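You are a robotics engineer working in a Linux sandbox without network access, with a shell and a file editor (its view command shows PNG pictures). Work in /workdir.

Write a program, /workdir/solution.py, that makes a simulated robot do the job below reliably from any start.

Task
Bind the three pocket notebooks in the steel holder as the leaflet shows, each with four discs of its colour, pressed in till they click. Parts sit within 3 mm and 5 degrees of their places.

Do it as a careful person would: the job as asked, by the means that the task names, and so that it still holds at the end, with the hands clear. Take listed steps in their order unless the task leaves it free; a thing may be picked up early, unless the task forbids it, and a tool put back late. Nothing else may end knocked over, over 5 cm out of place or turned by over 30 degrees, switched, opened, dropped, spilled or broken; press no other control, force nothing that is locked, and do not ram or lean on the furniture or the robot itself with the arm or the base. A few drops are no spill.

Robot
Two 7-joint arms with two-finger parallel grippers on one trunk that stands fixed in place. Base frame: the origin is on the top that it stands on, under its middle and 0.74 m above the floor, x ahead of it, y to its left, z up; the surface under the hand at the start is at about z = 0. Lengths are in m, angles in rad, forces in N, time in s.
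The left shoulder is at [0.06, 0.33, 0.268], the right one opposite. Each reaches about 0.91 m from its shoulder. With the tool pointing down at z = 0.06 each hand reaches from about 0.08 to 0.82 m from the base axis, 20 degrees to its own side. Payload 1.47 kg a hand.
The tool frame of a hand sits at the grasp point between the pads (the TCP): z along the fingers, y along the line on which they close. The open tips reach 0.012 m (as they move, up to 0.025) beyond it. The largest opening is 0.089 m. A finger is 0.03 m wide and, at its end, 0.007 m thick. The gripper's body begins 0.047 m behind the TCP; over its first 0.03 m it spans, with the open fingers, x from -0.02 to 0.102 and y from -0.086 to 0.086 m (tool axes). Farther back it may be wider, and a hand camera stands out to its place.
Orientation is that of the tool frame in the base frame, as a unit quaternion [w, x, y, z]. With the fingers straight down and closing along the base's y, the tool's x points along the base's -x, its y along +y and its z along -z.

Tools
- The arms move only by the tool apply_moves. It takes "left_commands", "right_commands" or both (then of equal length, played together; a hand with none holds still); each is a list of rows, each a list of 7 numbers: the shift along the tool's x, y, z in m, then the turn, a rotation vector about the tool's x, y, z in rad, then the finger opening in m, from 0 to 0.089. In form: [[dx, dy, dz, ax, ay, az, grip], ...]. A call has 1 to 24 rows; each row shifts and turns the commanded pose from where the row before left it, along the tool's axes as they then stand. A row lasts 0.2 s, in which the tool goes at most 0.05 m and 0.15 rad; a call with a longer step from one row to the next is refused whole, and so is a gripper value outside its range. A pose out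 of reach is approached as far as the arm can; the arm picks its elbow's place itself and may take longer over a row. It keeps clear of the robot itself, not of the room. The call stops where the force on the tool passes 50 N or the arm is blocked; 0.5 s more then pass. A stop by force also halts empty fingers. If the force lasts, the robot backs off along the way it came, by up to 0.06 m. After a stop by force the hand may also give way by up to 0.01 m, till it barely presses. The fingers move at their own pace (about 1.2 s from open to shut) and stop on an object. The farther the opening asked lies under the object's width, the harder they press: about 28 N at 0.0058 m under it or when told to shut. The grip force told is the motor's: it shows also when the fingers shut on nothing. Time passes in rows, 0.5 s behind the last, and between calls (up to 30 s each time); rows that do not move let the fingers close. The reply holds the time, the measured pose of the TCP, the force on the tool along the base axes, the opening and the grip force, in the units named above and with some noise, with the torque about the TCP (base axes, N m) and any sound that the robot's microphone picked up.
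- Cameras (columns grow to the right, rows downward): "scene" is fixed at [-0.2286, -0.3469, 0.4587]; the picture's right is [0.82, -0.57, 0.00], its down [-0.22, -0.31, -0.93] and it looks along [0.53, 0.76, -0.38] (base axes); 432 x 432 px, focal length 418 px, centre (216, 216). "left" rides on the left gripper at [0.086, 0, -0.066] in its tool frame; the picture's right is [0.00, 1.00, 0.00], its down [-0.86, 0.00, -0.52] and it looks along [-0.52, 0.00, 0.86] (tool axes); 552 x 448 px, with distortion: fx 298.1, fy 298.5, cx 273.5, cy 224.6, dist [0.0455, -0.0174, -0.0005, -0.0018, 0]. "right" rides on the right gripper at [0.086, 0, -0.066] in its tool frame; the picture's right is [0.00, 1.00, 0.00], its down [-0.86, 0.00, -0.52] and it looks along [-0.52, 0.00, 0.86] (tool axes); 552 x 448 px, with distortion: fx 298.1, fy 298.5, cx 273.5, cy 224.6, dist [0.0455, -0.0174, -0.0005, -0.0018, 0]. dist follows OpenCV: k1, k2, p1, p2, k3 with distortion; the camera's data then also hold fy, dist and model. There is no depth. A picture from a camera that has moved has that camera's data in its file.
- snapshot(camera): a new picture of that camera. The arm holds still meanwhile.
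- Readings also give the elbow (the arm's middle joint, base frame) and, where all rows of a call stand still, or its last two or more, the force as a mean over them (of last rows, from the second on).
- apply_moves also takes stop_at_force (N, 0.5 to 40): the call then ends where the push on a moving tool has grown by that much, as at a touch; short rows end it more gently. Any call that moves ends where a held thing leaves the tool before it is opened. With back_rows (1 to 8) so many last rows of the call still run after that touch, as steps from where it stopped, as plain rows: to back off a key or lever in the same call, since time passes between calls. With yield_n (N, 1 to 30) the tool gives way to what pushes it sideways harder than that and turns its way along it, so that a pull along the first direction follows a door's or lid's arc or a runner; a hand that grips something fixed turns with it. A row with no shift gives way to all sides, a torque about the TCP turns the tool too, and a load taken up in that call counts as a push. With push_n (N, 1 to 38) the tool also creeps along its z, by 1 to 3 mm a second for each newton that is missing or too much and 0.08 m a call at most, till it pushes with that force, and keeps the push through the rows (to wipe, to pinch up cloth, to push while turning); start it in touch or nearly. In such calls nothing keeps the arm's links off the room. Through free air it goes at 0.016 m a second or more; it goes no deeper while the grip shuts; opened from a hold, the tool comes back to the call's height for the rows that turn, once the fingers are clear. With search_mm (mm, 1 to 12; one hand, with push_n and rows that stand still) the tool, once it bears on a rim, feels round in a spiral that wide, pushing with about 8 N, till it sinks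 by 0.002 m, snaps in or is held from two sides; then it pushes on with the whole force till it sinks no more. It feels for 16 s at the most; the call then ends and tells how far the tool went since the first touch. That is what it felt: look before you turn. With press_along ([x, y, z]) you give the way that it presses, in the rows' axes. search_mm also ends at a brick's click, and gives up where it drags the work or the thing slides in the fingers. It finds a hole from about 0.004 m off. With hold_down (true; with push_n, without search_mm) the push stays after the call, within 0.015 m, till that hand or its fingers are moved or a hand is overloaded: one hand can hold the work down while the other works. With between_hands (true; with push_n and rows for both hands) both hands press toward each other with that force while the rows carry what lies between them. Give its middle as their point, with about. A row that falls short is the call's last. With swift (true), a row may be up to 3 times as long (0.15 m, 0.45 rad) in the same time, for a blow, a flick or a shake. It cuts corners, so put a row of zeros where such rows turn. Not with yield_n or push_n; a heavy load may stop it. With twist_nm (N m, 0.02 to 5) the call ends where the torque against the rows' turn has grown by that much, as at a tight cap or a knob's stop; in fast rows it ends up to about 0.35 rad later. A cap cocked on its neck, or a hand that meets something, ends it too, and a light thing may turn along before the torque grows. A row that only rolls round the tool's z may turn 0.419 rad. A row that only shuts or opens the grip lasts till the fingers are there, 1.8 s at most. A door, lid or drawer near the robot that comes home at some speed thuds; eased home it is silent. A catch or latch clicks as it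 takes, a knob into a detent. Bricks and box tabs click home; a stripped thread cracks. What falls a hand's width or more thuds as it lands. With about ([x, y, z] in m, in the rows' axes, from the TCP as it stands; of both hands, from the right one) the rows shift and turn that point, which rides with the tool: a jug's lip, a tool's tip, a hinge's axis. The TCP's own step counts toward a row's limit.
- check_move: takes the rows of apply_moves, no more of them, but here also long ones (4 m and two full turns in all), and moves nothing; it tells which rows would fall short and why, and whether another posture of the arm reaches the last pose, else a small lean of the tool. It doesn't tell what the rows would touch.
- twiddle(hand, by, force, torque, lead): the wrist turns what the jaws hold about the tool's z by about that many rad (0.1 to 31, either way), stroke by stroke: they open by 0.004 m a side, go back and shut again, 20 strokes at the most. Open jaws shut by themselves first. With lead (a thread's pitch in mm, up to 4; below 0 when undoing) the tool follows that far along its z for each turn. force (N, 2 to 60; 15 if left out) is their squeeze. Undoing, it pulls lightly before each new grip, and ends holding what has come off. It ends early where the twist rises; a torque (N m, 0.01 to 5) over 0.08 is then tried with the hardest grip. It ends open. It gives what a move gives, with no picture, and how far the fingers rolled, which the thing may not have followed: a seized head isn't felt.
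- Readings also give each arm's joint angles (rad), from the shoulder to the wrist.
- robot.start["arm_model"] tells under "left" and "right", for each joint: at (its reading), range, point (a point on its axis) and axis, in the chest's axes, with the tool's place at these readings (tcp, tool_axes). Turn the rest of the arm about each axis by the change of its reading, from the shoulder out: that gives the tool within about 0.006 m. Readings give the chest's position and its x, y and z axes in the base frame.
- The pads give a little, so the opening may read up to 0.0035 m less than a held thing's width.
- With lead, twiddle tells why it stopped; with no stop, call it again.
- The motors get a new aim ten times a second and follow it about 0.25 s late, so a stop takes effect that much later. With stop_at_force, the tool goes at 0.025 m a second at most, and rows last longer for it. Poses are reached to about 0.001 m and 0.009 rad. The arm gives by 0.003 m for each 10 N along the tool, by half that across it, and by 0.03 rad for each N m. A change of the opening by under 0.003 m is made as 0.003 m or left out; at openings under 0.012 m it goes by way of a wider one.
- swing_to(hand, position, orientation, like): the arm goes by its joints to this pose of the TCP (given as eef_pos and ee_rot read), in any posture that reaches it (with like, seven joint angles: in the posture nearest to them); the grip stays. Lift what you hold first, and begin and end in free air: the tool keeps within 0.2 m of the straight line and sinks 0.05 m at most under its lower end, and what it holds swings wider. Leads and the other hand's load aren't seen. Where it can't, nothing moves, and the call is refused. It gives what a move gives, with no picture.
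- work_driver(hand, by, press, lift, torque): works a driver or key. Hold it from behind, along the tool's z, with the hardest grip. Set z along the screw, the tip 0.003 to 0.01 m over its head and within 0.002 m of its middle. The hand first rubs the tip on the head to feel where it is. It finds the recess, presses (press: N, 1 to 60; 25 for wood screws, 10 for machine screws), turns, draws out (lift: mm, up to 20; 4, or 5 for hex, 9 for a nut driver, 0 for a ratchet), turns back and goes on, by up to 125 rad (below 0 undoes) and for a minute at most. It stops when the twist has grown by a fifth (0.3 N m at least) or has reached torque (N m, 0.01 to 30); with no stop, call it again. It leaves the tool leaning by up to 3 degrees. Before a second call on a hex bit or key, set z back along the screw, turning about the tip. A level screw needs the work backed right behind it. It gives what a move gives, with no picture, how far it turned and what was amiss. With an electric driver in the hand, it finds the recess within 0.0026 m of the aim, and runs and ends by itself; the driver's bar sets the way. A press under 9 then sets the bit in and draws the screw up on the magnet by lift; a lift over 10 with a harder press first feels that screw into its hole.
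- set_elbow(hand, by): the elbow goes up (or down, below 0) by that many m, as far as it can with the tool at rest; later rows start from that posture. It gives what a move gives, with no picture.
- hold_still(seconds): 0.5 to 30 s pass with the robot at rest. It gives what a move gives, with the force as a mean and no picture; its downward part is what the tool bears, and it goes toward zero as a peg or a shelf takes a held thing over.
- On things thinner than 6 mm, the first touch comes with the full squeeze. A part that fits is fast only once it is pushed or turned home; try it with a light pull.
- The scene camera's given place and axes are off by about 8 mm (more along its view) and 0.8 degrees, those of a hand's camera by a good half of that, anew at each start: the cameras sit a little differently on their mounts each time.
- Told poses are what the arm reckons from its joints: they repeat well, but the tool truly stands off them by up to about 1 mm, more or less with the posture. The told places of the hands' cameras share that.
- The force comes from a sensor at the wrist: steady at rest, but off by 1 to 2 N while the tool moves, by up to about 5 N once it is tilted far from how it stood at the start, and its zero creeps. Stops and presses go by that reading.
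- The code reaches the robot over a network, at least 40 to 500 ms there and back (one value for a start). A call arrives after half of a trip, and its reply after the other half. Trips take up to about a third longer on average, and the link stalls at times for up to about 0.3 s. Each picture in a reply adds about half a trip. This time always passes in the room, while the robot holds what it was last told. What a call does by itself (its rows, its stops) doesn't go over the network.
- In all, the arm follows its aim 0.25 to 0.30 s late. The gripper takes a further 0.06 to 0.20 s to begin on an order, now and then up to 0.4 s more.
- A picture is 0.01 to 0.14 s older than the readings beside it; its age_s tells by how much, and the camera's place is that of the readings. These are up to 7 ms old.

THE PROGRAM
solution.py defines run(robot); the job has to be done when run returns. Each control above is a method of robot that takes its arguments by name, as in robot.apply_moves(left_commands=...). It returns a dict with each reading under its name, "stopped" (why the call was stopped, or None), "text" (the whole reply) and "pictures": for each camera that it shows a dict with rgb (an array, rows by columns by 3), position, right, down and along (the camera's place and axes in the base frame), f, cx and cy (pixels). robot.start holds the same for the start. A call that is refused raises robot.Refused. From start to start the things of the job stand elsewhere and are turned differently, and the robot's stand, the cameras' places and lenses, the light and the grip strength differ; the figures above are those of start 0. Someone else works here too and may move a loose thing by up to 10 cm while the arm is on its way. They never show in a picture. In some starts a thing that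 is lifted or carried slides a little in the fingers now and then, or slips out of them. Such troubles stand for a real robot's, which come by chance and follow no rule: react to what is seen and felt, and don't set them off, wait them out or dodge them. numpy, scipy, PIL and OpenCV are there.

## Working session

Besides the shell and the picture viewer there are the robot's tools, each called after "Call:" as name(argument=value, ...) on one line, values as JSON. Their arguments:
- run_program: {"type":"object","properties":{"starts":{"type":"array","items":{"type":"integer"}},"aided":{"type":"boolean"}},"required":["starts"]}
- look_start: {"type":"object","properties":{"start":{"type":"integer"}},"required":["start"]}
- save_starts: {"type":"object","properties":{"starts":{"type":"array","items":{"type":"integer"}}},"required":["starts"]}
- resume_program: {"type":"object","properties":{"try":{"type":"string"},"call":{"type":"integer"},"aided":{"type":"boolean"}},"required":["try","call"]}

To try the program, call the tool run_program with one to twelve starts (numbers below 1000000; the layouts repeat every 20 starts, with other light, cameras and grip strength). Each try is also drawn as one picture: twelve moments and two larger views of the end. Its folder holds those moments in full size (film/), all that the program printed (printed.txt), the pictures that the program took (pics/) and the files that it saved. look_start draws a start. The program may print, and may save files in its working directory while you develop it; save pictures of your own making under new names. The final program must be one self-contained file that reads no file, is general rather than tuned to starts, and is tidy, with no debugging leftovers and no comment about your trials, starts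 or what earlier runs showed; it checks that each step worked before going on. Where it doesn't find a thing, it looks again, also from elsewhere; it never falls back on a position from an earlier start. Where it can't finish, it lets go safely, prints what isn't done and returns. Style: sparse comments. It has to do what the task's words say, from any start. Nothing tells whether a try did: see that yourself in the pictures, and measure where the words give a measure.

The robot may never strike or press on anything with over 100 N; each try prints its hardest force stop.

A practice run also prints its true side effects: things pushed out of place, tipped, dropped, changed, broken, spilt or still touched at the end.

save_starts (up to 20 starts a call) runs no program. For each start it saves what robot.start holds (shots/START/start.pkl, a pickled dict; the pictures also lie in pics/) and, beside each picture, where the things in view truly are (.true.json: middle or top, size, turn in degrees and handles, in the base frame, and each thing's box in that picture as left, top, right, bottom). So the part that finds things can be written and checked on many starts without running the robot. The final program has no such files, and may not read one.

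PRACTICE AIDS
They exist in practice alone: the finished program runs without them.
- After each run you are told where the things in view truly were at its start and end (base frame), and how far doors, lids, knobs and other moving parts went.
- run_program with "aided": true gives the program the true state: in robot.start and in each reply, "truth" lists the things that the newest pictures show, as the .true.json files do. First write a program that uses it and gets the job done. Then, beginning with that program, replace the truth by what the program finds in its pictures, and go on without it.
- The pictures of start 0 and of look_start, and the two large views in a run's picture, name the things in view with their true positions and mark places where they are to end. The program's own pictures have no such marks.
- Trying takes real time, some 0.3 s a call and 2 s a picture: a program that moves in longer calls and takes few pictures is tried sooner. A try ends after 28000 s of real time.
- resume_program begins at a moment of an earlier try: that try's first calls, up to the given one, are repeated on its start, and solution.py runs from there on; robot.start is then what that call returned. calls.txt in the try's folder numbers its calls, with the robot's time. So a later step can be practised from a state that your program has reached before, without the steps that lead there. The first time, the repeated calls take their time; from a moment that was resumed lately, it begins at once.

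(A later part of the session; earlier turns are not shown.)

View /workdir/tmp/all_scene.png

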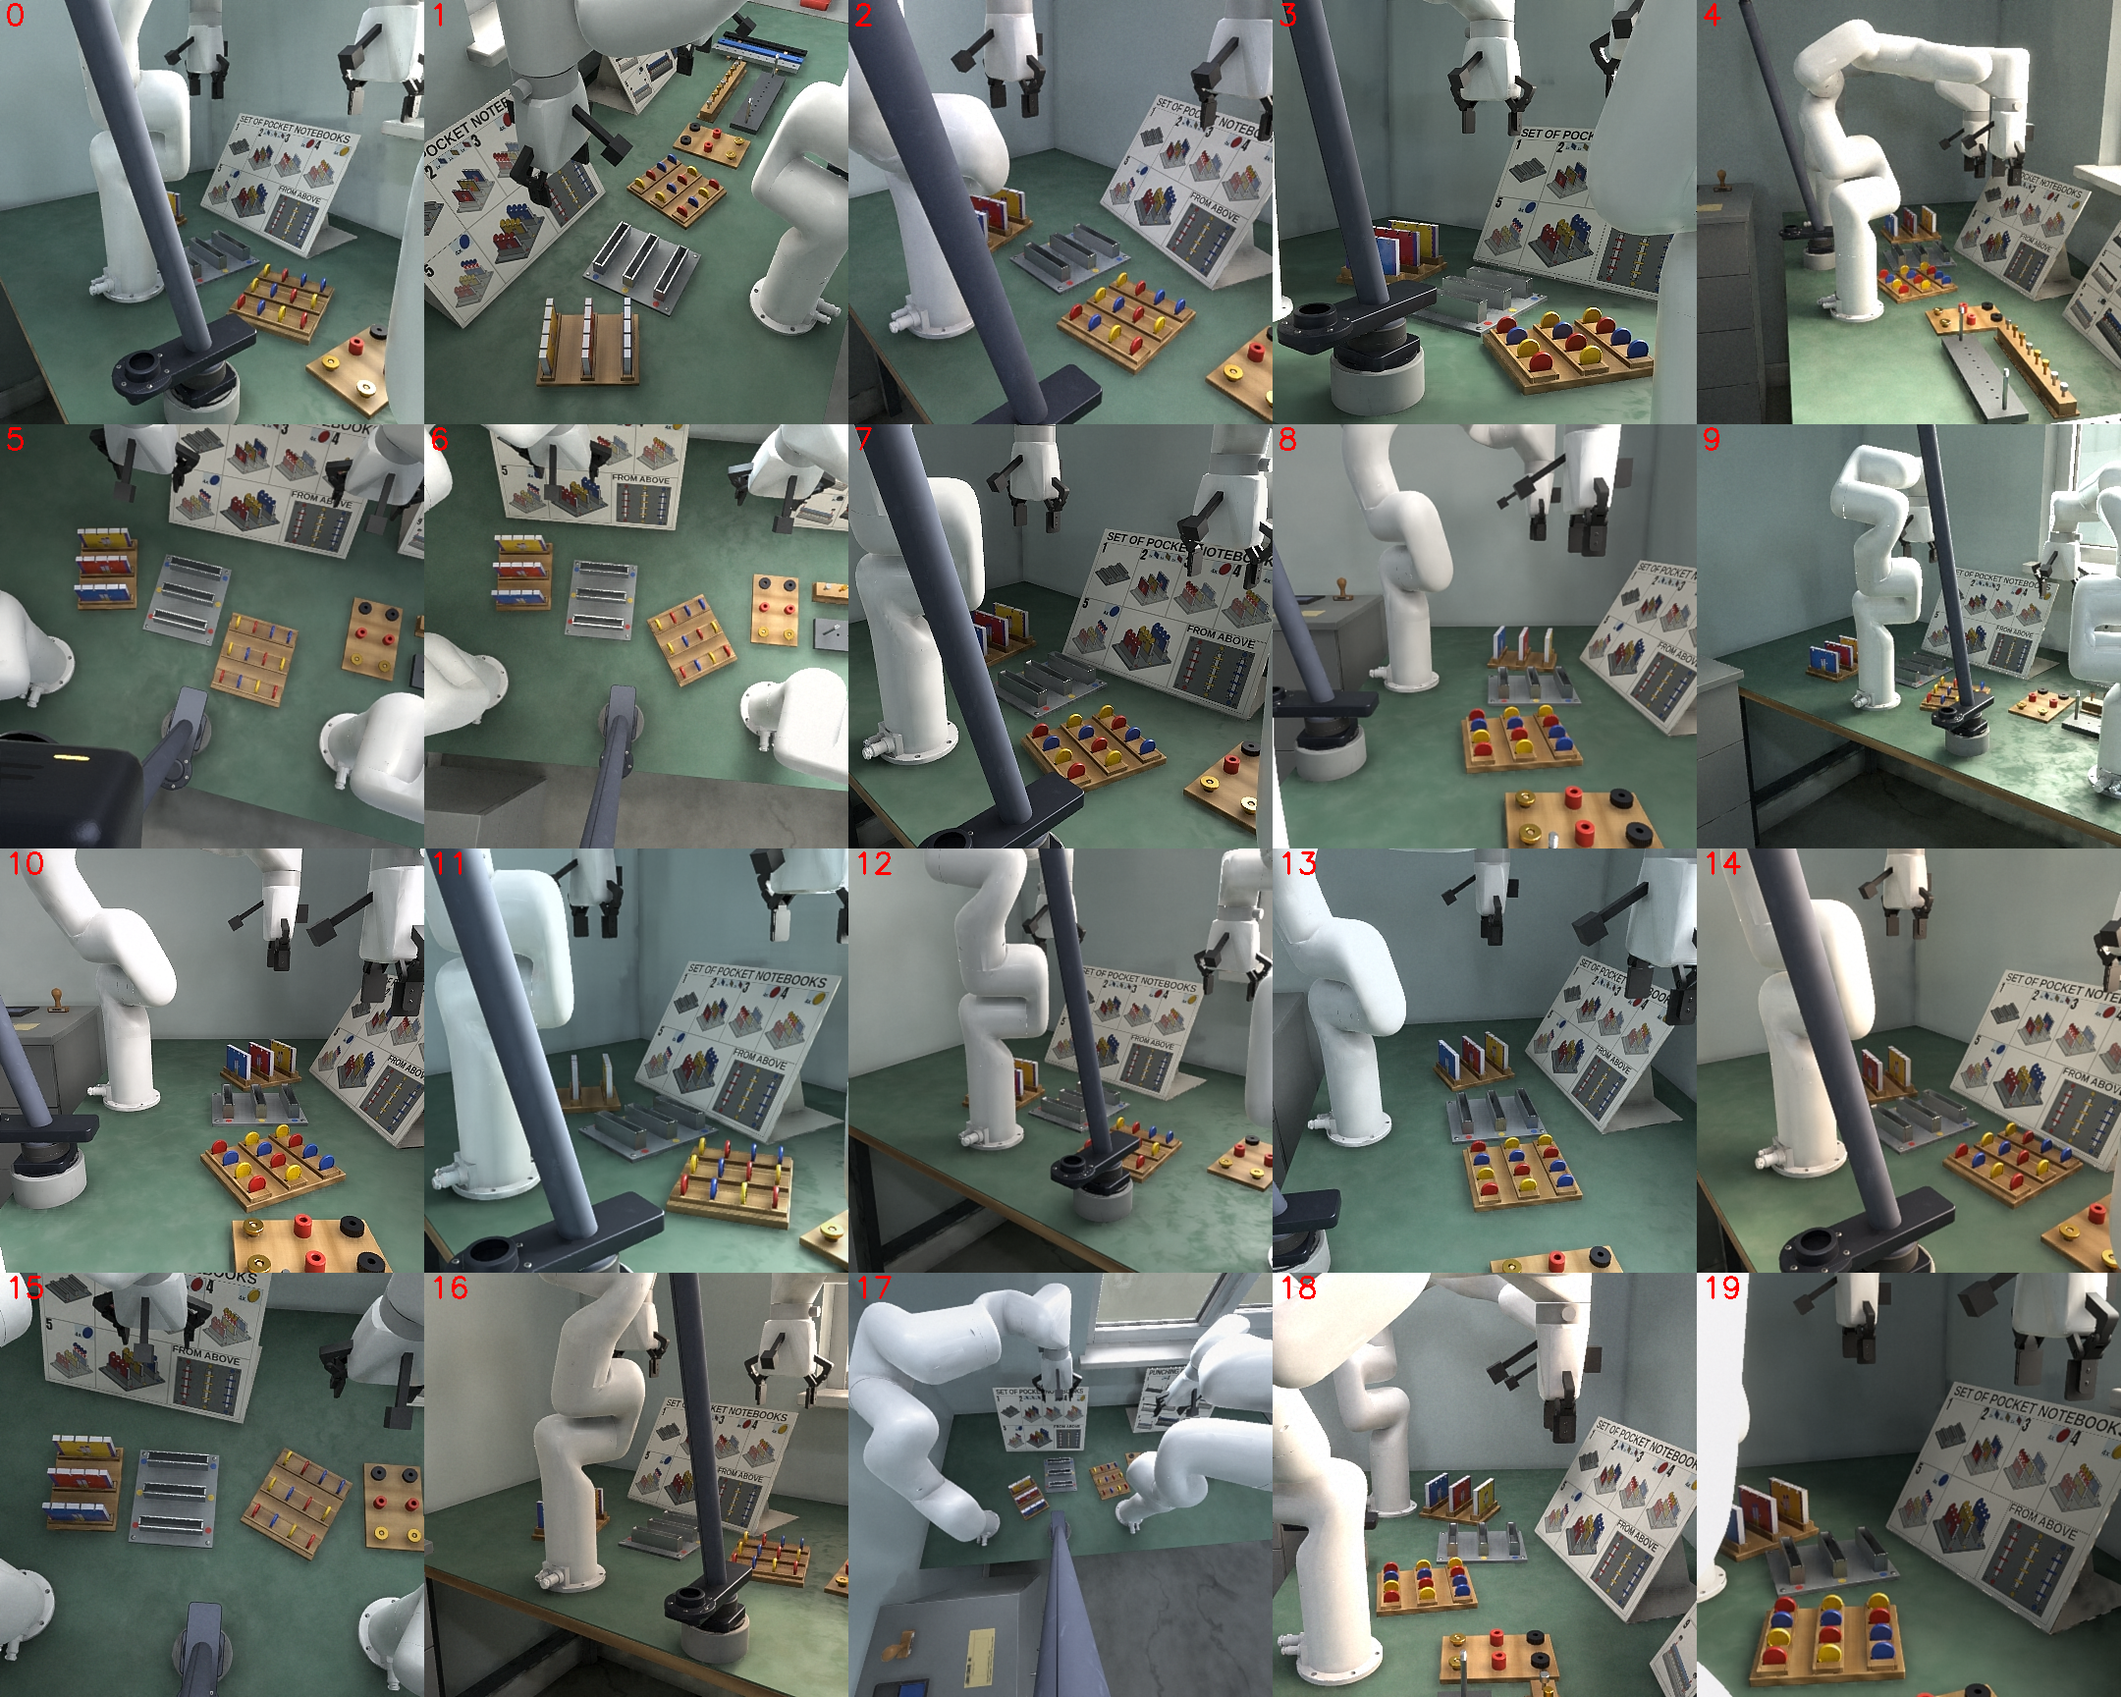

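```bash
cd /workdir; python3 -c "
import json,pickle,numpy as np
for s in range(20):
  d=json.load(open(f'shots/{s}/pics/000_scene.true.json'))['things']
  p=pickle.load(open(f'shots/{s}/start.pkl','rb'))
  print('==',s,p['left_eef_pos'],p['right_eef_pos'],p['chest position'],p['pictures']['left']['f'],p['pictures']['left']['dist'],p['pictures']['left']['rgb'].shape, (p['pictures']['left']['position']-p['left_eef_pos']).round(4), p['pictures']['left']['along'])
  ds=[x for x in d if x['name']=='binding disc']
  print('   discs',len(ds),np.mean([x['centre'] for x in ds],0).round(3),set(x['yaw'] for x in ds),set(x['tilt'] for x in ds))
  for x in d:
    if x['name'] not in('binding disc','thumb nut') and (s in (1,4) or x['centre'][1]>0): print('   ',x['name'],x['centre'],x['size'],x['yaw'],x['tilt'],x['foot_top_z'],{k:v for k,v in x.items() if k not in ('name','centre','size','yaw','tilt','foot_top_z','box')})
"
```

```text
== 0 [0.3737, 0.5205, 0.3448] [0.3884, 0.0472, 0.3526] [-0.0, -0.0002, 0.268] 298.1 [ 0.0455 -0.0174 -0.0005 -0.0018  0.    ] (448, 552, 3) [-0.0859  0.0001  0.0666] [ 5.164e-01 -6.000e-04 -8.564e-01]
   discs 12 [0.255 0.104 0.026] {-64.0} {6}
    pocket notebook [0.279, 0.591, 0.049] [0.105, 0.011, 0.074] -68.0 0 [0.012, 0.086] {}
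    leaflet [0.518, 0.412, 0.133] [0.42, 0.193, 0.265] -89.0 0 [0.0, 0.265] {}
    notebook rack [0.219, 0.567, 0.013] [0.128, 0.17, 0.026] -68.0 0 [0.0, 0.026] {}
== 1 [0.4104, 0.4918, 0.3163] [0.3883, 0.0507, 0.2831] [0.0001, 0.0, 0.2679] 298.1 [ 0.0455 -0.0174 -0.0005 -0.0018  0.    ] (448, 552, 3) [-0.086  -0.0002  0.0664] [ 5.168e-01 -6.000e-04 -8.560e-01]
   discs 12 [0.361 0.151 0.026] {-106.0} {6}
    pocket notebook [0.335, 0.575, 0.049] [0.105, 0.011, 0.074] -62.0 0 [0.012, 0.086] {}
    pocket notebook [0.393, 0.606, 0.049] [0.105, 0.011, 0.074] -62.0 0 [0.012, 0.086] {}
    pocket notebook [0.278, 0.545, 0.049] [0.105, 0.011, 0.074] -62.0 0 [0.012, 0.086] {}
== 2 [0.2703, 0.4096, 0.3052] [0.4546, 0.0859, 0.3017] [0.0001, 0.0001, 0.268] 298.1 [ 0.0455 -0.0174 -0.0005 -0.0018  0.    ] (448, 552, 3) [-0.086  -0.0001  0.0665] [ 5.166e-01  5.000e-04 -8.562e-01]
   discs 12 [0.276 0.119 0.026] {-83.0} {6}
    pocket notebook [0.271, 0.533, 0.049] [0.105, 0.011, 0.074] -72.0 0 [0.012, 0.086] {}
    pocket notebook [0.333, 0.553, 0.049] [0.105, 0.011, 0.074] -72.0 0 [0.012, 0.086] {}
    pocket notebook [0.209, 0.513, 0.049] [0.105, 0.011, 0.074] -72.0 0 [0.012, 0.086] {}
    leaflet [0.606, 0.257, 0.133] [0.42, 0.193, 0.265] -106.0 0 [0.0, 0.265] {}
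== 3 [0.4369, 0.1518, 0.2701] [0.3596, -0.1556, 0.3243] [-0.0, -0.0001, 0.268] 298.1 [ 0.0455 -0.0174 -0.0005 -0.0018  0.    ] (448, 552, 3) [-0.0864 -0.0001  0.0665] [ 5.172e-01  3.000e-04 -8.559e-01]
   discs 12 [ 0.203 -0.128  0.026] {-128.0} {6}
    pocket notebook [0.333, 0.293, 0.049] [0.105, 0.011, 0.074] -81.0 0 [0.012, 0.086] {}
    pocket notebook [0.397, 0.303, 0.049] [0.105, 0.011, 0.074] -81.0 0 [0.012, 0.086] {}
    pocket notebook [0.269, 0.282, 0.049] [0.105, 0.011, 0.074] -81.0 0 [0.012, 0.086] {}
    leaflet [0.577, 0.016, 0.133] [0.42, 0.193, 0.265] -94.0 0 [0.0, 0.265] {}
== 4 [0.4621, 0.019, 0.2512] [0.4082, -0.3632, 0.3193] [0.0001, -0.0001, 0.2679] 298.1 [ 0.0455 -0.0174 -0.0005 -0.0018  0.    ] (448, 552, 3) [-0.0863  0.0001  0.0662] [ 0.5158  0.0013 -0.8568]
   discs 12 [ 0.226 -0.219  0.026] {-74.0} {6}
    pocket notebook [0.306, 0.195, 0.049] [0.105, 0.011, 0.074] -83.0 0 [0.012, 0.086] {}
    pocket notebook [0.371, 0.203, 0.049] [0.105, 0.011, 0.074] -83.0 0 [0.012, 0.086] {}
    pocket notebook [0.242, 0.188, 0.049] [0.105, 0.011, 0.074] -83.0 0 [0.012, 0.086] {}
    leaflet [0.543, -0.15, 0.133] [0.42, 0.193, 0.265] -79.0 0 [0.0, 0.265] {}
== 5 [0.3613, 0.1512, 0.3217] [0.4132, -0.2084, 0.305] [0.0, 0.0, 0.2681] 298.1 [ 0.0455 -0.0174 -0.0005 -0.0018  0.    ] (448, 552, 3) [-0.0866  0.0005  0.066 ] [ 0.5197 -0.0022 -0.8544]
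   discs 12 [ 0.187 -0.101  0.026] {-92.0} {6}
    pocket notebook [0.295, 0.265, 0.049] [0.105, 0.011, 0.074] -74.0 0 [0.012, 0.086] {}
    pocket notebook [0.357, 0.283, 0.049] [0.105, 0.011, 0.074] -74.0 0 [0.012, 0.086] {}
    pocket notebook [0.232, 0.247, 0.049] [0.105, 0.011, 0.074] -74.0 0 [0.012, 0.086] {}
== 6 [0.4416, 0.1396, 0.2869] [0.4038, -0.2248, 0.3194] [0.0, -0.0001, 0.2679] 298.1 [ 0.0455 -0.0174 -0.0005 -0.0018  0.    ] (448, 552, 3) [-0.0853  0.0001  0.0636] [ 0.5194 -0.0012 -0.8545]
   discs 12 [ 0.206 -0.145  0.026] {-59.0} {6}
    pocket notebook [0.322, 0.265, 0.049] [0.105, 0.011, 0.074] -84.0 0 [0.012, 0.086] {}
    pocket notebook [0.387, 0.272, 0.049] [0.105, 0.011, 0.074] -84.0 0 [0.012, 0.086] {}
    pocket notebook [0.258, 0.259, 0.049] [0.105, 0.011, 0.074] -84.0 0 [0.012, 0.086] {}
    leaflet [0.571, 0.125, 0.133] [0.42, 0.193, 0.265] -89.0 0 [0.0, 0.265] {}
== 7 [0.4087, 0.4344, 0.2992] [0.4597, 0.0536, 0.2622] [0.0001, -0.0, 0.268] 298.1 [ 0.0455 -0.0174 -0.0005 -0.0018  0.    ] (448, 552, 3) [-0.0867  0.      0.0667] [ 5.187e-01  5.000e-04 -8.549e-01]
   discs 12 [0.241 0.116 0.026] {-106.0} {6}
    pocket notebook [0.368, 0.549, 0.049] [0.105, 0.011, 0.074] -83.0 0 [0.012, 0.086] {}
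    pocket notebook [0.432, 0.557, 0.049] [0.105, 0.011, 0.074] -83.0 0 [0.012, 0.086] {}
    pocket notebook [0.303, 0.541, 0.049] [0.105, 0.011, 0.074] -83.0 0 [0.012, 0.086] {}
    leaflet [0.577, 0.213, 0.133] [0.42, 0.193, 0.265] -84.0 0 [0.0, 0.265] {}
== 8 [0.37, 0.5391, 0.3294] [0.386, 0.0663, 0.3201] [0.0001, 0.0, 0.2681] 298.1 [ 0.0455 -0.0174 -0.0005 -0.0018  0.    ] (448, 552, 3) [-0.0861 -0.0001  0.0665] [ 0.5175  0.0017 -0.8557]
   discs 12 [0.288 0.054 0.026] {-83.0} {6}
    pocket notebook [0.333, 0.469, 0.049] [0.105, 0.011, 0.074] -103.0 0 [0.012, 0.086] {}
    pocket notebook [0.396, 0.455, 0.049] [0.105, 0.011, 0.074] -103.0 0 [0.012, 0.086] {}
    pocket notebook [0.269, 0.484, 0.049] [0.105, 0.011, 0.074] -103.0 0 [0.012, 0.086] {}
    disc rack [0.287, 0.053, 0.01] [0.15, 0.176, 0.019] -83.0 0 [0.0, 0.019] {}
== 9 [0.3508, 0.4067, 0.3449] [0.4979, 0.0266, 0.2575] [0.0001, -0.0, 0.2679] 298.1 [ 0.0455 -0.0174 -0.0005 -0.0018  0.    ] (448, 552, 3) [-0.087   0.0003  0.0666] [ 0.5176  0.0025 -0.8556]
   discs 8 [0.202 0.186 0.026] {-71.0} {6}
    pocket notebook [0.165, 0.58, 0.049] [0.105, 0.011, 0.074] -86.0 0 [0.012, 0.086] {}
    pocket notebook [0.229, 0.584, 0.049] [0.105, 0.011, 0.074] -86.0 0 [0.012, 0.086] {}
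    pocket notebook [0.1, 0.576, 0.049] [0.105, 0.011, 0.074] -86.0 0 [0.012, 0.086] {}
    leaflet [0.55, 0.282, 0.133] [0.42, 0.193, 0.265] -95.0 0 [0.0, 0.265] {}
== 10 [0.3818, 0.3733, 0.2984] [0.4625, -0.0028, 0.2784] [0.0001, -0.0, 0.2679] 298.1 [ 0.0455 -0.0174 -0.0005 -0.0018  0.    ] (448, 552, 3) [-0.0866  0.0002  0.0667] [ 0.518  -0.0023 -0.8554]
   discs 12 [0.331 0.045 0.026] {-64.0} {6}
    pocket notebook [0.365, 0.471, 0.049] [0.105, 0.011, 0.074] -65.0 0 [0.012, 0.086] {}
    pocket notebook [0.424, 0.498, 0.049] [0.105, 0.011, 0.074] -65.0 0 [0.012, 0.086] {}
    pocket notebook [0.306, 0.443, 0.049] [0.105, 0.011, 0.074] -65.0 0 [0.012, 0.086] {}
== 11 [0.366, 0.5259, 0.3381] [0.3865, 0.0633, 0.3412] [0.0001, 0.0001, 0.2679] 298.1 [ 0.0455 -0.0174 -0.0005 -0.0018  0.    ] (448, 552, 3) [-0.0867  0.0001  0.0663] [ 5.169e-01  2.000e-04 -8.561e-01]
   discs 12 [0.306 0.101 0.026] {-55.0} {6}
    pocket notebook [0.32, 0.543, 0.049] [0.105, 0.011, 0.074] -120.0 0 [0.012, 0.086] {}
    pocket notebook [0.376, 0.511, 0.049] [0.105, 0.011, 0.074] -120.0 0 [0.012, 0.086] {}
    pocket notebook [0.264, 0.576, 0.049] [0.105, 0.011, 0.074] -120.0 0 [0.012, 0.086] {}
    notebook rack [0.32, 0.543, 0.013] [0.128, 0.17, 0.026] -120.0 0 [0.0, 0.026] {}
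== 12 [0.389, 0.4341, 0.3297] [0.4625, 0.0136, 0.2888] [-0.0, 0.0, 0.2682] 298.1 [ 0.0455 -0.0174 -0.0005 -0.0018  0.    ] (448, 552, 3) [-0.0864  0.0003  0.0666] [ 0.5174  0.0033 -0.8558]
   discs 7 [0.2   0.062 0.026] {-85.0} {6}
    pocket notebook [0.216, 0.457, 0.049] [0.105, 0.011, 0.074] -81.0 0 [0.012, 0.086] {}
    pocket notebook [0.281, 0.467, 0.049] [0.105, 0.011, 0.074] -81.0 0 [0.012, 0.086] {}
    leaflet [0.566, 0.351, 0.133] [0.42, 0.193, 0.265] -94.0 0 [0.0, 0.265] {}
    notebook rack [0.216, 0.457, 0.013] [0.128, 0.17, 0.026] -81.0 0 [0.0, 0.026] {}
== 13 [0.3623, 0.5415, 0.3404] [0.4627, 0.0012, 0.3517] [-0.0, -0.0001, 0.2679] 298.1 [ 0.0455 -0.0174 -0.0005 -0.0018  0.    ] (448, 552, 3) [-0.086   0.      0.0665] [ 0.5187 -0.0016 -0.8549]
   discs 12 [0.344 0.14  0.026] {-90.0} {6}
    pocket notebook [0.32, 0.541, 0.049] [0.105, 0.011, 0.074] -72.0 0 [0.012, 0.086] {}
    pocket notebook [0.382, 0.561, 0.049] [0.105, 0.011, 0.074] -72.0 0 [0.012, 0.086] {}
    pocket notebook [0.258, 0.522, 0.049] [0.105, 0.011, 0.074] -72.0 0 [0.012, 0.086] {}
    notebook rack [0.32, 0.541, 0.013] [0.128, 0.17, 0.026] -72.0 0 [0.0, 0.026] {}
== 14 [0.3898, 0.5086, 0.3512] [0.4623, 0.016, 0.2956] [0.0001, -0.0, 0.268] 298.1 [ 0.0455 -0.0174 -0.0005 -0.0018  0.    ] (448, 552, 3) [-0.0867  0.0003  0.0664] [ 5.165e-01  5.000e-04 -8.562e-01]
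   discs 12 [0.319 0.108 0.026] {-88.0} {6}
    pocket notebook [0.302, 0.514, 0.049] [0.105, 0.011, 0.074] -102.0 0 [0.012, 0.086] {}
    pocket notebook [0.366, 0.5, 0.049] [0.105, 0.011, 0.074] -102.0 0 [0.012, 0.086] {}
    leaflet [0.537, 0.208, 0.133] [0.42, 0.193, 0.265] -94.0 0 [0.0, 0.265] {}
== 15 [0.4507, 0.1055, 0.2768] [0.3337, -0.206, 0.3543] [-0.0001, -0.0, 0.2682] 298.1 [ 0.0455 -0.0174 -0.0005 -0.0018  0.    ] (448, 552, 3) [-0.0866  0.0005  0.0666] [ 0.5168 -0.001  -0.8561]
   discs 12 [ 0.292 -0.157  0.026] {-117.0} {6}
    pocket notebook [0.29, 0.246, 0.049] [0.105, 0.011, 0.074] -87.0 0 [0.012, 0.086] {}
    pocket notebook [0.354, 0.249, 0.049] [0.105, 0.011, 0.074] -87.0 0 [0.012, 0.086] {}
    pocket notebook [0.225, 0.243, 0.049] [0.105, 0.011, 0.074] -87.0 0 [0.012, 0.086] {}
    leaflet [0.581, 0.146, 0.133] [0.42, 0.193, 0.265] -100.0 0 [0.0, 0.265] {}
== 16 [0.4106, 0.419, 0.359] [0.3879, 0.0537, 0.3201] [-0.0002, 0.0, 0.268] 298.1 [ 0.0455 -0.0174 -0.0005 -0.0018  0.    ] (448, 552, 3) [-0.0864  0.0004  0.0666] [ 5.187e-01  6.000e-04 -8.550e-01]
   discs 12 [0.326 0.044 0.026] {-76.0} {6}
    pocket notebook [0.323, 0.52, 0.049] [0.105, 0.011, 0.074] -72.0 0 [0.012, 0.086] {}
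    pocket notebook [0.199, 0.48, 0.049] [0.105, 0.011, 0.074] -72.0 0 [0.012, 0.086] {}
    disc rack [0.325, 0.044, 0.01] [0.15, 0.176, 0.019] -76.0 0 [0.0, 0.019] {}
    leaflet [0.584, 0.31, 0.133] [0.42, 0.193, 0.265] -103.0 0 [0.0, 0.265] {}
== 17 [0.4615, -0.0305, 0.3132] [0.4001, -0.4696, 0.2699] [-0.0001, -0.0001, 0.2679] 298.1 [ 0.0455 -0.0174 -0.0005 -0.0018  0.    ] (448, 552, 3) [-0.086   0.0002  0.0666] [ 0.5149  0.0013 -0.8572]
   discs 3 [ 0.299 -0.274  0.026] {-78.0} {6}
    pocket notebook [0.165, 0.132, 0.049] [0.105, 0.011, 0.074] -63.0 0 [0.012, 0.086] {}
    pocket notebook [0.223, 0.161, 0.049] [0.105, 0.011, 0.074] -63.0 0 [0.012, 0.086] {}
    pocket notebook [0.107, 0.102, 0.049] [0.105, 0.011, 0.074] -63.0 0 [0.012, 0.086] {}
    leaflet [0.532, 0.039, 0.133] [0.42, 0.193, 0.265] -94.0 0 [0.0, 0.265] {}
== 18 [0.4438, 0.1335, 0.268] [0.393, -0.2433, 0.3355] [0.0001, -0.0, 0.2679] 298.1 [ 0.0455 -0.0174 -0.0005 -0.0018  0.    ] (448, 552, 3) [-0.0895 -0.0009  0.0647] [ 0.5156  0.0015 -0.8569]
   discs 12 [ 0.175 -0.121  0.026] {-82.0} {6}
    pocket notebook [0.237, 0.292, 0.049] [0.105, 0.011, 0.074] -115.0 0 [0.012, 0.086] {}
    pocket notebook [0.296, 0.265, 0.049] [0.105, 0.011, 0.074] -115.0 0 [0.012, 0.086] {}
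    pocket notebook [0.178, 0.32, 0.049] [0.105, 0.011, 0.074] -115.0 0 [0.012, 0.086] {}
== 19 [0.3808, 0.4866, 0.3202] [0.4625, 0.0108, 0.3374] [-0.0, -0.0002, 0.268] 298.1 [ 0.0455 -0.0174 -0.0005 -0.0018  0.    ] (448, 552, 3) [-0.0866  0.0003  0.0664] [ 5.196e-01  5.000e-04 -8.544e-01]
   discs 12 [0.236 0.108 0.026] {-104.0} {6}
    pocket notebook [0.19, 0.482, 0.049] [0.105, 0.011, 0.074] -64.0 0 [0.012, 0.086] {}
    pocket notebook [0.248, 0.511, 0.049] [0.105, 0.011, 0.074] -64.0 0 [0.012, 0.086] {}
    pocket notebook [0.131, 0.453, 0.049] [0.105, 0.011, 0.074] -64.0 0 [0.012, 0.086] {}
```

View /workdir/runs/002_start1/pics/000_scene.png

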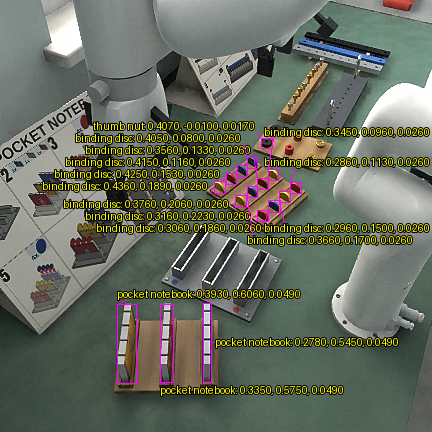

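```bash
cd /workdir; mkdir -p dev; cat > dev/base.py <<'EOF'
import pickle, time
import numpy as np, cv2
from scipy.spatial.transform import Rotation as Rot

def down(yaw, pitch=0.0):
    """Tool pointing down; camera looks along heading yaw. pitch>0 swings the fingers toward the heading."""
    return (Rot.from_euler('z', yaw) * Rot.from_euler('y', np.pi - pitch)).as_matrix()

class Rig:
    def __init__(s, robot):
        s.r = robot; s.st = robot.start; s.grip = {'left': .089, 'right': .089}; s.n = 0
    def pose(s, h):
        q = s.st[h + '_ee_rot']
        return np.array(s.st[h + '_eef_pos'], float), Rot.from_quat([*q[1:], q[0]]).as_matrix()
    def rows(s, h, p, R, step=.04, turn=.13):
        p0, R0 = s.pose(h)
        rv = Rot.from_matrix(R0.T @ R).as_rotvec()
        n = int(max(1, np.ceil(np.linalg.norm(p - p0) / step), np.ceil(np.linalg.norm(rv) / turn)))
        out = []
        for i in range(n):
            Ri = R0 @ Rot.from_rotvec(rv * i / n).as_matrix()
            out.append([*map(float, Ri.T @ (p - p0) / n), *map(float, rv / n), s.grip[h]])
        return out
    def play(s, h, rows, **k):
        for i in range(0, len(rows), 24):
            t = time.time()
            s.st = s.r.apply_moves(**{h + '_commands': rows[i:i + 24]}, **k)
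            st = s.st
            print(h, len(rows), k, 'clk', st['clock'], st[h+'_eef_pos'], st[h+'_ee_rot'], 'F', st[h+'_force'], 'op', st[h+'_opening'], st[h+'_finger_force'], 'q', st[h+'_joint angles'], st['stopped'], list(st['pictures']), '%.1fs' % (time.time() - t))
            if s.st['stopped']: break
        return s.st
    def go(s, h, p, R, step=.04, turn=.13, **k):
        return s.play(h, s.rows(h, np.array(p, float), R, step, turn), **k)
    def snap(s, cam, name=None):
        r = s.r.snapshot(camera=cam)
        s.n += 1
        pickle.dump((r, {k: v for k, v in s.st.items() if k != 'pictures'}), open('snap_%s.pkl' % (name or '%03d' % s.n), 'wb'))
        return r
EOF
cat dev/base.py > solution.py; cat >> solution.py <<'EOF'

def run(robot):
    g = Rig(robot)
    print([x for x in dir(robot)])
    print(robot.start.get('truth'))
    g.go('left', [.40, .14, .28], down(0, .25))
    print(g.st['text']); print(list(g.st))
    r = g.snap('left'); print(r['text'], list(r))
    for y in (.23, .13, .03):
        g.go('left', [.47, y, .24], down(0, .4)); g.snap('left')
    for y in (.03, .13, .23):
        g.go('left', [.45, y, .15], down(0, .3)); g.snap('left')
    g.go('left', [.33, .26, .25], down(0, -.45)); g.snap('left')
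    g.go('left', [.33, .06, .25], down(0, -.45)); print(g.snap('left').get('truth'))
    g.go('left', [.30, .06, .12], down(0, -.45)); g.snap('left')
    g.go('left', [.27, .06, .12], down(0, 0)); g.snap('left')
    g.go('left', [.258, .259, .14], down(0.1, 0)); g.snap('left')
    g.go('left', [.258, .259, .105], down(0.1, 0)); g.snap('left')
    g.go('left', [.35, .259, .25], down(0.1, 0))
    g.go('right', [.22, -.145, .2], down(0, -.3)); g.snap('right')
    g.go('right', [.20, -.145, .08], down(.54, 0)); g.snap('right')
    g.go('right', [.20, -.145, .08], down(.54+1.2, 0)); g.snap('right')
    print(robot.check_move(left_commands=g.rows('left', np.array([.15,.4,.1]), down(0), .1)))
EOF
```

```text
(no output)
```

Call:
run_program(starts=[6], aided=true)

```text
start 6: the program ran to its end; ended at 38 s after 34 calls; force stops 0; side effects: none; picture: runs/003_start6/film.png
truly, at the start (base frame, m): pocket notebook middle [0.322, 0.265, 0.049], turned -84.0 degrees; pocket notebook middle [0.387, 0.272, 0.049], turned -84.0 degrees; pocket notebook middle [0.258, 0.259, 0.049], turned -84.0 degrees; binding disc middle [0.124, -0.128, 0.026], turned -59.0 degrees; binding disc middle [0.183, -0.226, 0.026], turned -59.0 degrees; binding disc middle [0.216, -0.161, 0.026], turned -59.0 degrees; binding disc middle [0.249, -0.096, 0.026], turned -59.0 degrees; binding disc middle [0.163, -0.193, 0.026], turned -59.0 degrees; binding disc middle [0.177, -0.096, 0.026], turned -59.0 degrees; binding disc middle [0.236, -0.194, 0.026], turned -59.0 degrees; binding disc middle [0.23, -0.064, 0.026], turned -59.0 degrees; binding disc middle [0.143, -0.161, 0.026], turned -59.0 degrees; binding disc middle [0.196, -0.129, 0.026], turned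 -59.0 degrees; binding disc middle [0.269, -0.129, 0.026], turned -59.0 degrees; binding disc middle [0.289, -0.161, 0.026], turned -59.0 degrees; leaflet middle [0.571, 0.125, 0.133], turned -89.0 degrees
truly, at the end (base frame, m): pocket notebook middle [0.322, 0.265, 0.049], turned -84.0 degrees; pocket notebook middle [0.387, 0.272, 0.049], turned -84.0 degrees; pocket notebook middle [0.258, 0.259, 0.049], turned -84.0 degrees; binding disc middle [0.124, -0.128, 0.026], turned -59.0 degrees; binding disc middle [0.183, -0.226, 0.026], turned -59.0 degrees; binding disc middle [0.216, -0.161, 0.026], turned -59.0 degrees; binding disc middle [0.249, -0.096, 0.026], turned -59.0 degrees; binding disc middle [0.163, -0.193, 0.026], turned -59.0 degrees; binding disc middle [0.177, -0.096, 0.026], turned -59.0 degrees; binding disc middle [0.236, -0.194, 0.026], turned -59.0 degrees; binding disc middle [0.23, -0.064, 0.026], turned -59.0 degrees; binding disc middle [0.143, -0.161, 0.026], turned -59.0 degrees; binding disc middle [0.196, -0.129, 0.026], turned -59.0 degrees; binding disc middle [0.269, -0.129, 0.026], turned -59.0 degrees; binding disc middle [0.289, -0.161, 0.026], turned -59.0 degrees; disc rack middle [0.205, -0.146, 0.01], turned -59.0 degrees
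0.017 rad; no clear posture reaches the last pose from here; it does with the tool turned by [-0.262, 0.0, 0.0] rad about the base axes)", 'truth': [{'name': 'pocket notebook', 'centre': [0.322, 0.265, 0.049], 'size': [0.105, 0.011, 0.074], 'yaw': -84.0, 'tilt': 0, 'foot_top_z': [0.012, 0.086]}, {'name': 'pocket notebook', 'centre': [0.387, 0.272, 0.049], 'size': [0.105, 0.011, 0.074], 'yaw': -84.0, 'tilt': 0, 'foot_top_z': [0.012, 0.086]}, {'name': 'pocket notebook', 'centre': [0.258, 0.259, 0.049], 'size': [0.105, 0.011, 0.074], 'yaw': -84.0, 'tilt': 0, 'foot_top_z': [0.012, 0.086]}, {'name': 'binding disc', 'centre': [0.124, -0.128, 0.026], 'size': [0.005, 0.028, 0.028], 'yaw': -59.0, 'tilt': 6, 'foot_top_z': [0.011, 0.041]}, {'name': 'binding disc', 'centre': [0.183, -0.226, 0.026], 'size': [0.005, 0.028, 0.028], 'yaw': -59.0, 'tilt': 6, 'foot_top_z': [0.011, 0.041]}, {'name': 'binding disc', 'centre': [0.216, -0.161, 0.026], 'size': [0.005, 0.028, 0.028], 'yaw': -59.0, 'tilt': 6, 'foot_top_z': [0.011, 0.041]}, {'name': 'binding disc', 'centre': [0.249, -0.096, 0.026], 'size': [0.005, 0.028, 0.028], 'yaw': -59.0, 'tilt': 6, 'foot_top_z': [0.011, 0.041]}, {'name': 'binding disc', 'centre': [0.163, -0.193, 0.026], 'size': [0.005, 0.028, 0.028], 'yaw': -59.0, 'tilt': 6, 'foot_top_z': [0.011, 0.041]}, {'name': 'binding disc', 'centre': [0.177, -0.096, 0.026], 'size': [0.005, 0.028, 0.028], 'yaw': -59.0, 'tilt': 6, 'foot_top_z': [0.011, 0.041]}, {'name': 'binding disc', 'centre': [0.236, -0.194, 0.026], 'size': [0.005, 0.028, 0.028], 'yaw': -59.0, 'tilt': 6, 'foot_top_z': [0.011, 0.041]}, {'name': 'binding disc', 'centre': [0.23, -0.064, 0.026], 'size': [0.005, 0.028, 0.028], 'yaw': -59.0, 'tilt': 6, 'foot_top_z': [0.011, 0.041]}, {'name': 'binding disc', 'centre': [0.143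, -0.161, 0.026], 'size': [0.005, 0.028, 0.028], 'yaw': -59.0, 'tilt': 6, 'foot_top_z': [0.011, 0.041]}, {'name': 'binding disc', 'centre': [0.196, -0.129, 0.026], 'size': [0.005, 0.028, 0.028], 'yaw': -59.0, 'tilt': 6, 'foot_top_z': [0.011, 0.041]}, {'name': 'binding disc', 'centre': [0.269, -0.129, 0.026], 'size': [0.005, 0.028, 0.028], 'yaw': -59.0, 'tilt': 6, 'foot_top_z': [0.011, 0.041]}, {'name': 'binding disc', 'centre': [0.289, -0.161, 0.026], 'size': [0.005, 0.028, 0.028], 'yaw': -59.0, 'tilt': 6, 'foot_top_z': [0.011, 0.041]}, {'name': 'disc rack', 'centre': [0.205, -0.146, 0.01], 'size': [0.15, 0.176, 0.019], 'yaw': -59.0, 'tilt': 0, 'foot_top_z': [0.0, 0.019]}], 'pictures': {}}
```

```bash
cd /workdir/runs/003_start6; ls . pics film; cut -c1-420 printed.txt; head -5 calls.txt | cut -c1-300
```

```text
.:
calls.txt
film
film.png
pics
printed.txt
snap_001.pkl
snap_002.pkl
snap_003.pkl
snap_004.pkl
snap_005.pkl
snap_006.pkl
snap_007.pkl
snap_008.pkl
snap_009.pkl
snap_010.pkl
snap_011.pkl
snap_012.pkl
snap_013.pkl
snap_014.pkl
snap_015.pkl
snap_016.pkl
solution.py

film:
00_0s.png
01_5s.png
02_5s.png
03_11s.png
04_18s.png
05_18s.png
06_26s.png
07_26s.png
08_32s.png
09_37s.png
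10_37s.png
11_38s.png

pics:
000_left.json
000_left.png
000_right.json
000_right.png
000_scene.json
000_scene.png
002_left.json
002_left.png
004_left.json
004_left.png
007_left.json
007_left.png
009_left.json
009_left.png
011_left.json
011_left.png
014_left.json
014_left.png
016_left.json
016_left.png
018_left.json
018_left.png
021_left.json
021_left.png
023_left.json
023_left.png
025_left.json
025_left.png
028_left.json
028_left.png
030_left.json
030_left.png
034_right.json
034_right.png
036_right.json
036_right.png
039_right.json
039_right.png
['Refused', '__class__', '__delattr__', '__dict__', '__dir__', '__doc__', '__eq__', '__firstlineno__', '__format__', '__ge__', '__getattr__', '__getattribute__', '__getstate__', '__gt__', '__hash__', '__init__', '__init_subclass__', '__le__', '__lt__', '__module__', '__ne__', '__new__', '__reduce__', '__reduce_ex__', '__repr__', '__setattr__', '__sizeof__', '__static_attributes__', '__str__', '__subclasshook__', '__w
[{'name': 'pocket notebook', 'centre': [0.322, 0.265, 0.049], 'size': [0.105, 0.011, 0.074], 'yaw': -84.0, 'tilt': 0, 'foot_top_z': [0.012, 0.086]}, {'name': 'pocket notebook', 'centre': [0.387, 0.272, 0.049], 'size': [0.105, 0.011, 0.074], 'yaw': -84.0, 'tilt': 0, 'foot_top_z': [0.012, 0.086]}, {'name': 'pocket notebook', 'centre': [0.258, 0.259, 0.049], 'size': [0.105, 0.011, 0.074], 'yaw': -84.0, 'tilt': 0, 'foot_
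left 2 {} clk 1.1 [0.4002, 0.1397, 0.2803] [0.125, -0.001, 0.992, 0.001] F [-0.9, -0.5, 0.6] op 0.0889 0.1 q [0.696, -0.466, -0.101, 2.395, -0.222, 1.014, -2.44] None [] 1.0s
clock: 1.1
left_eef_pos: [0.4002, 0.1397, 0.2803]
left_ee_rot: [0.125, -0.001, 0.992, 0.001]
left_force: [-0.9, -0.5, 0.6]
left_wrist_torque: [0.07, -0.1, 0.02]
left_opening: 0.0889
left_finger_force: 0.1
left_joint angles: [0.696, -0.466, -0.101, 2.395, -0.222, 1.014, -2.44]
left_elbow: [-0.0021, 0.3891, 0.5529]
right_eef_pos: [0.4037, -0.2247, 0.3193]
right_ee_rot: [0.0, -0.001, 1.0, -0.001]
right_force: [0.1, 0.0, 0.0]
right_wrist_torque: [0.0, 0.02, 0.0]
right_opening: 0.0889
right_finger_force: 0.1
right_joint angles: [1.351, -0.639, -0.778, 2.152, -0.435, 1.487, -2.423]
right_elbow: [0.064, -0.4789, 0.5261]
left joints allow a turn about the tool's z of: [0.698, -6.283]
chest position: [0.0, -0.0001, 0.2679]
chest axes: [[1.0, 0.0, 0.0], [0.0, 1.0, 0.0], [0.0, 0.0, 1.0]]
['stopped', 'text', 'clock', 'left_eef_pos', 'left_ee_rot', 'left_force', 'left_wrist_torque', 'left_opening', 'left_finger_force', 'left_joint angles', 'left_elbow', 'right_eef_pos', 'right_ee_rot', 'right_force', 'right_wrist_torque', 'right_opening', 'right_finger_force', 'right_joint angles', 'right_elbow', "left joints allow a turn about the tool's z of", 'chest position', 'chest axes', 'truth', 'pictures']
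taken ['stopped', 'text', 'taken', 'truth', 'pictures']
left 4 {} clk 3.3 [0.4694, 0.2303, 0.2396] [0.199, 0.001, 0.98, -0.002] F [-1.7, -0.9, 1.0] op 0.0889 0.0 q [0.571, -0.44, -0.286, 2.548, -0.377, 0.66, -2.599] None [] 1.1s
left 3 {} clk 5.5 [0.4705, 0.1297, 0.2397] [0.199, 0.0, 0.98, 0.001] F [-1.7, -0.7, 0.8] op 0.0889 0.0 q [0.644, -0.272, -0.12, 2.409, -0.367, 0.686, -2.37] None [] 1.1s
left 3 {} clk 7.4 [0.4701, 0.0298, 0.2395] [0.199, 0.0, 0.98, 0.001] F [-1.2, -1.1, 0.6] op 0.0889 0.1 q [0.707, -0.073, 0.009, 2.196, -0.386, 0.749, -2.178] None [] 1.2s
left 3 {} clk 9.4 [0.4498, 0.0303, 0.1509] [0.148, -0.001, 0.989, 0.0] F [-1.1, -0.6, 0.7] op 0.0889 0.0 q [0.696, 0.044, 0.01, 2.302, -0.347, 0.597, -2.164] None [] 1.0s
left 3 {} clk 11.4 [0.4504, 0.1298, 0.1497] [0.148, -0.001, 0.989, -0.001] F [-1.2, -0.6, 0.9] op 0.0889 0.0 q [0.595, -0.136, -0.087, 2.522, -0.314, 0.515, -2.377] None [] 1.4s
left 3 {} clk 13.4 [0.4493, 0.2303, 0.1497] [0.152, 0.002, 0.988, 0.0] F [-1.6, -0.5, 0.7] op 0.0889 0.1 q [0.503, -0.284, -0.246, 2.672, -0.325, 0.469, -2.62] None [] 1.4s
left 6 {} clk 16.0 [0.3313, 0.26, 0.2509] [-0.22, 0.002, 0.976, 0.0] F [2.1, 0.8, -0.6] op 0.0889 0.0 q [0.583, -0.304, -0.358, 2.243, 0.005, 1.614, -2.882] None [] 1.8s
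left 6 {} clk 18.5 [0.3303, 0.0593, 0.2495] [-0.227, -0.003, 0.974, 0.003] F [2.2, 0.9, -1.0] op 0.0889 0.0 q [0.759, -0.009, -0.136, 1.979, 0.257, 1.553, -2.567] None [] 1.8s
[{'name': 'pocket notebook', 'centre': [0.322, 0.265, 0.049], 'size': [0.105, 0.011, 0.074], 'yaw': -84.0, 'tilt': 0, 'foot_top_z': [0.012, 0.086]}, {'name': 'pocket notebook', 'centre': [0.387, 0.272, 0.049], 'size': [0.105, 0.011, 0.074], 'yaw': -84.0, 'tilt': 0, 'foot_top_z': [0.012, 0.086]}, {'name': 'pocket notebook', 'centre': [0.258, 0.259, 0.049], 'size': [0.105, 0.011, 0.074], 'yaw': -84.0, 'tilt': 0, 'foot_
left 4 {} clk 20.7 [0.3006, 0.0601, 0.1197] [-0.225, -0.001, 0.974, -0.003] F [2.0, 0.8, -1.0] op 0.0889 0.0 q [0.768, 0.07, -0.091, 2.281, 0.312, 1.169, -2.644] None [] 1.5s
left 4 {} clk 22.9 [0.2695, 0.0596, 0.1199] [0.004, 0.0, 1.0, -0.002] F [0.2, 0.1, 0.0] op 0.0889 0.1 q [0.89, -0.264, 0.024, 2.656, 0.003, 0.74, -2.231] None [] 1.6s
left 6 {} clk 25.6 [0.2586, 0.2591, 0.1403] [-0.003, -0.049, 0.999, 0.0] F [0.3, 0.3, 0.1] op 0.0889 0.2 q [0.564, -0.934, -0.246, 2.993, -0.22, 1.082, -2.522] None [] 1.7s
left 1 {} clk 27.1 [0.258, 0.2597, 0.1059] [0.001, -0.049, 0.999, 0.002] F [-0.2, 0.3, -0.1] op 0.0889 0.1 q [0.55, -0.859, -0.267, 3.07, -0.257, 0.929, -2.515] None [] 1.1s
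left 5 {} clk 29.5 [0.3505, 0.2585, 0.2501] [0.002, -0.049, 0.999, 0.001] F [0.2, 0.1, -0.3] op 0.0889 0.0 q [0.616, -0.649, -0.305, 2.52, -0.195, 1.251, -2.611] None [] 1.4s
right 6 {} clk 31.7 [0.219, -0.1451, 0.1998] [-0.15, -0.001, 0.989, -0.002] F [0.6, 0.2, 0.7] op 0.0889 0.0 q [1.408, -0.73, -0.634, 2.627, -0.169, 1.332, -2.142] None [] 1.7s
right 5 {} clk 34.0 [0.2009, -0.1443, 0.0805] [0.002, -0.265, 0.964, 0.001] F [-0.2, 0.1, 0.2] op 0.0889 0.0 q [1.417, -0.7, -0.646, 3.021, -0.574, 0.796, -2.358] None [] 1.4s
right 10 {} clk 37.4 [0.2001, -0.1452, 0.0799] [-0.002, 0.765, -0.644, -0.003] F [0.1, 0.2, 0.2] op 0.0889 0.0 q [2.019, -1.503, -1.265, 2.93, -1.257, 1.56, -3.068] None [] 2.6s
{'stopped': None, 'text': "left hand would fall short: row 2, 3 (row 2: the arm would meet the robot's body; short by 0.04 m and 0.017 rad; no clear posture reaches the last pose from here; it does with the tool turned by [-0.262, 0.0, 0.0] rad about the base axes)", 'left hand would fall short': "row 2, 3 (row 2: the arm would meet the robot's body; short by 0.04 m and 0.017 rad; no clear posture reaches the last po
1 1.1 s apply_moves
2 1.4 s snapshot
3 3.3 s apply_moves
4 3.6 s snapshot
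5 5.5 s apply_moves
```

```bash
cd /workdir; cat > dev/mont.py <<'EOF'
import sys,cv2,numpy as np
# usage: mont.py out cols scale files...
out,cols,sc=sys.argv[1],int(sys.argv[2]),float(sys.argv[3])
ims=[]
for f in sys.argv[4:]:
    crop=None
    if ':' in f: f,c=f.split(':'); crop=c
    im=cv2.imread(f)
    if crop=='r': im=im[::-1,::-1]
    elif crop: x0,y0,x1,y1=map(int,crop.split(',')); im=im[y0:y1,x0:x1]
    im=cv2.resize(im,None,fx=sc,fy=sc,interpolation=cv2.INTER_CUBIC if sc>1 else cv2.INTER_AREA)
    cv2.putText(im,f.split('/')[-1][:-4],(3,14),0,.45,(0,255,255),1)
    ims.append(im)
h=max(i.shape[0] for i in ims);w=max(i.shape[1] for i in ims)
ims=[cv2.copyMakeBorder(i,0,h-i.shape[0],0,w-i.shape[1],0) for i in ims]
while len(ims)%cols: ims.append(np.zeros_like(ims[0]))
cv2.imwrite(out,np.vstack([np.hstack(ims[i:i+cols]) for i in range(0,len(ims),cols)]))
EOF
P=runs/003_start6/pics; python3 dev/mont.py tmp/a.png 2 1.7 $P/004_left.png:r $P/009_left.png:r $P/016_left.png:r $P/011_left.png:r
python3 dev/mont.py tmp/b.png 3 1.1 $P/018_left.png $P/02[1358]_left.png $P/030_left.png $P/03[469]_right.png
```

```text
(no output)
```

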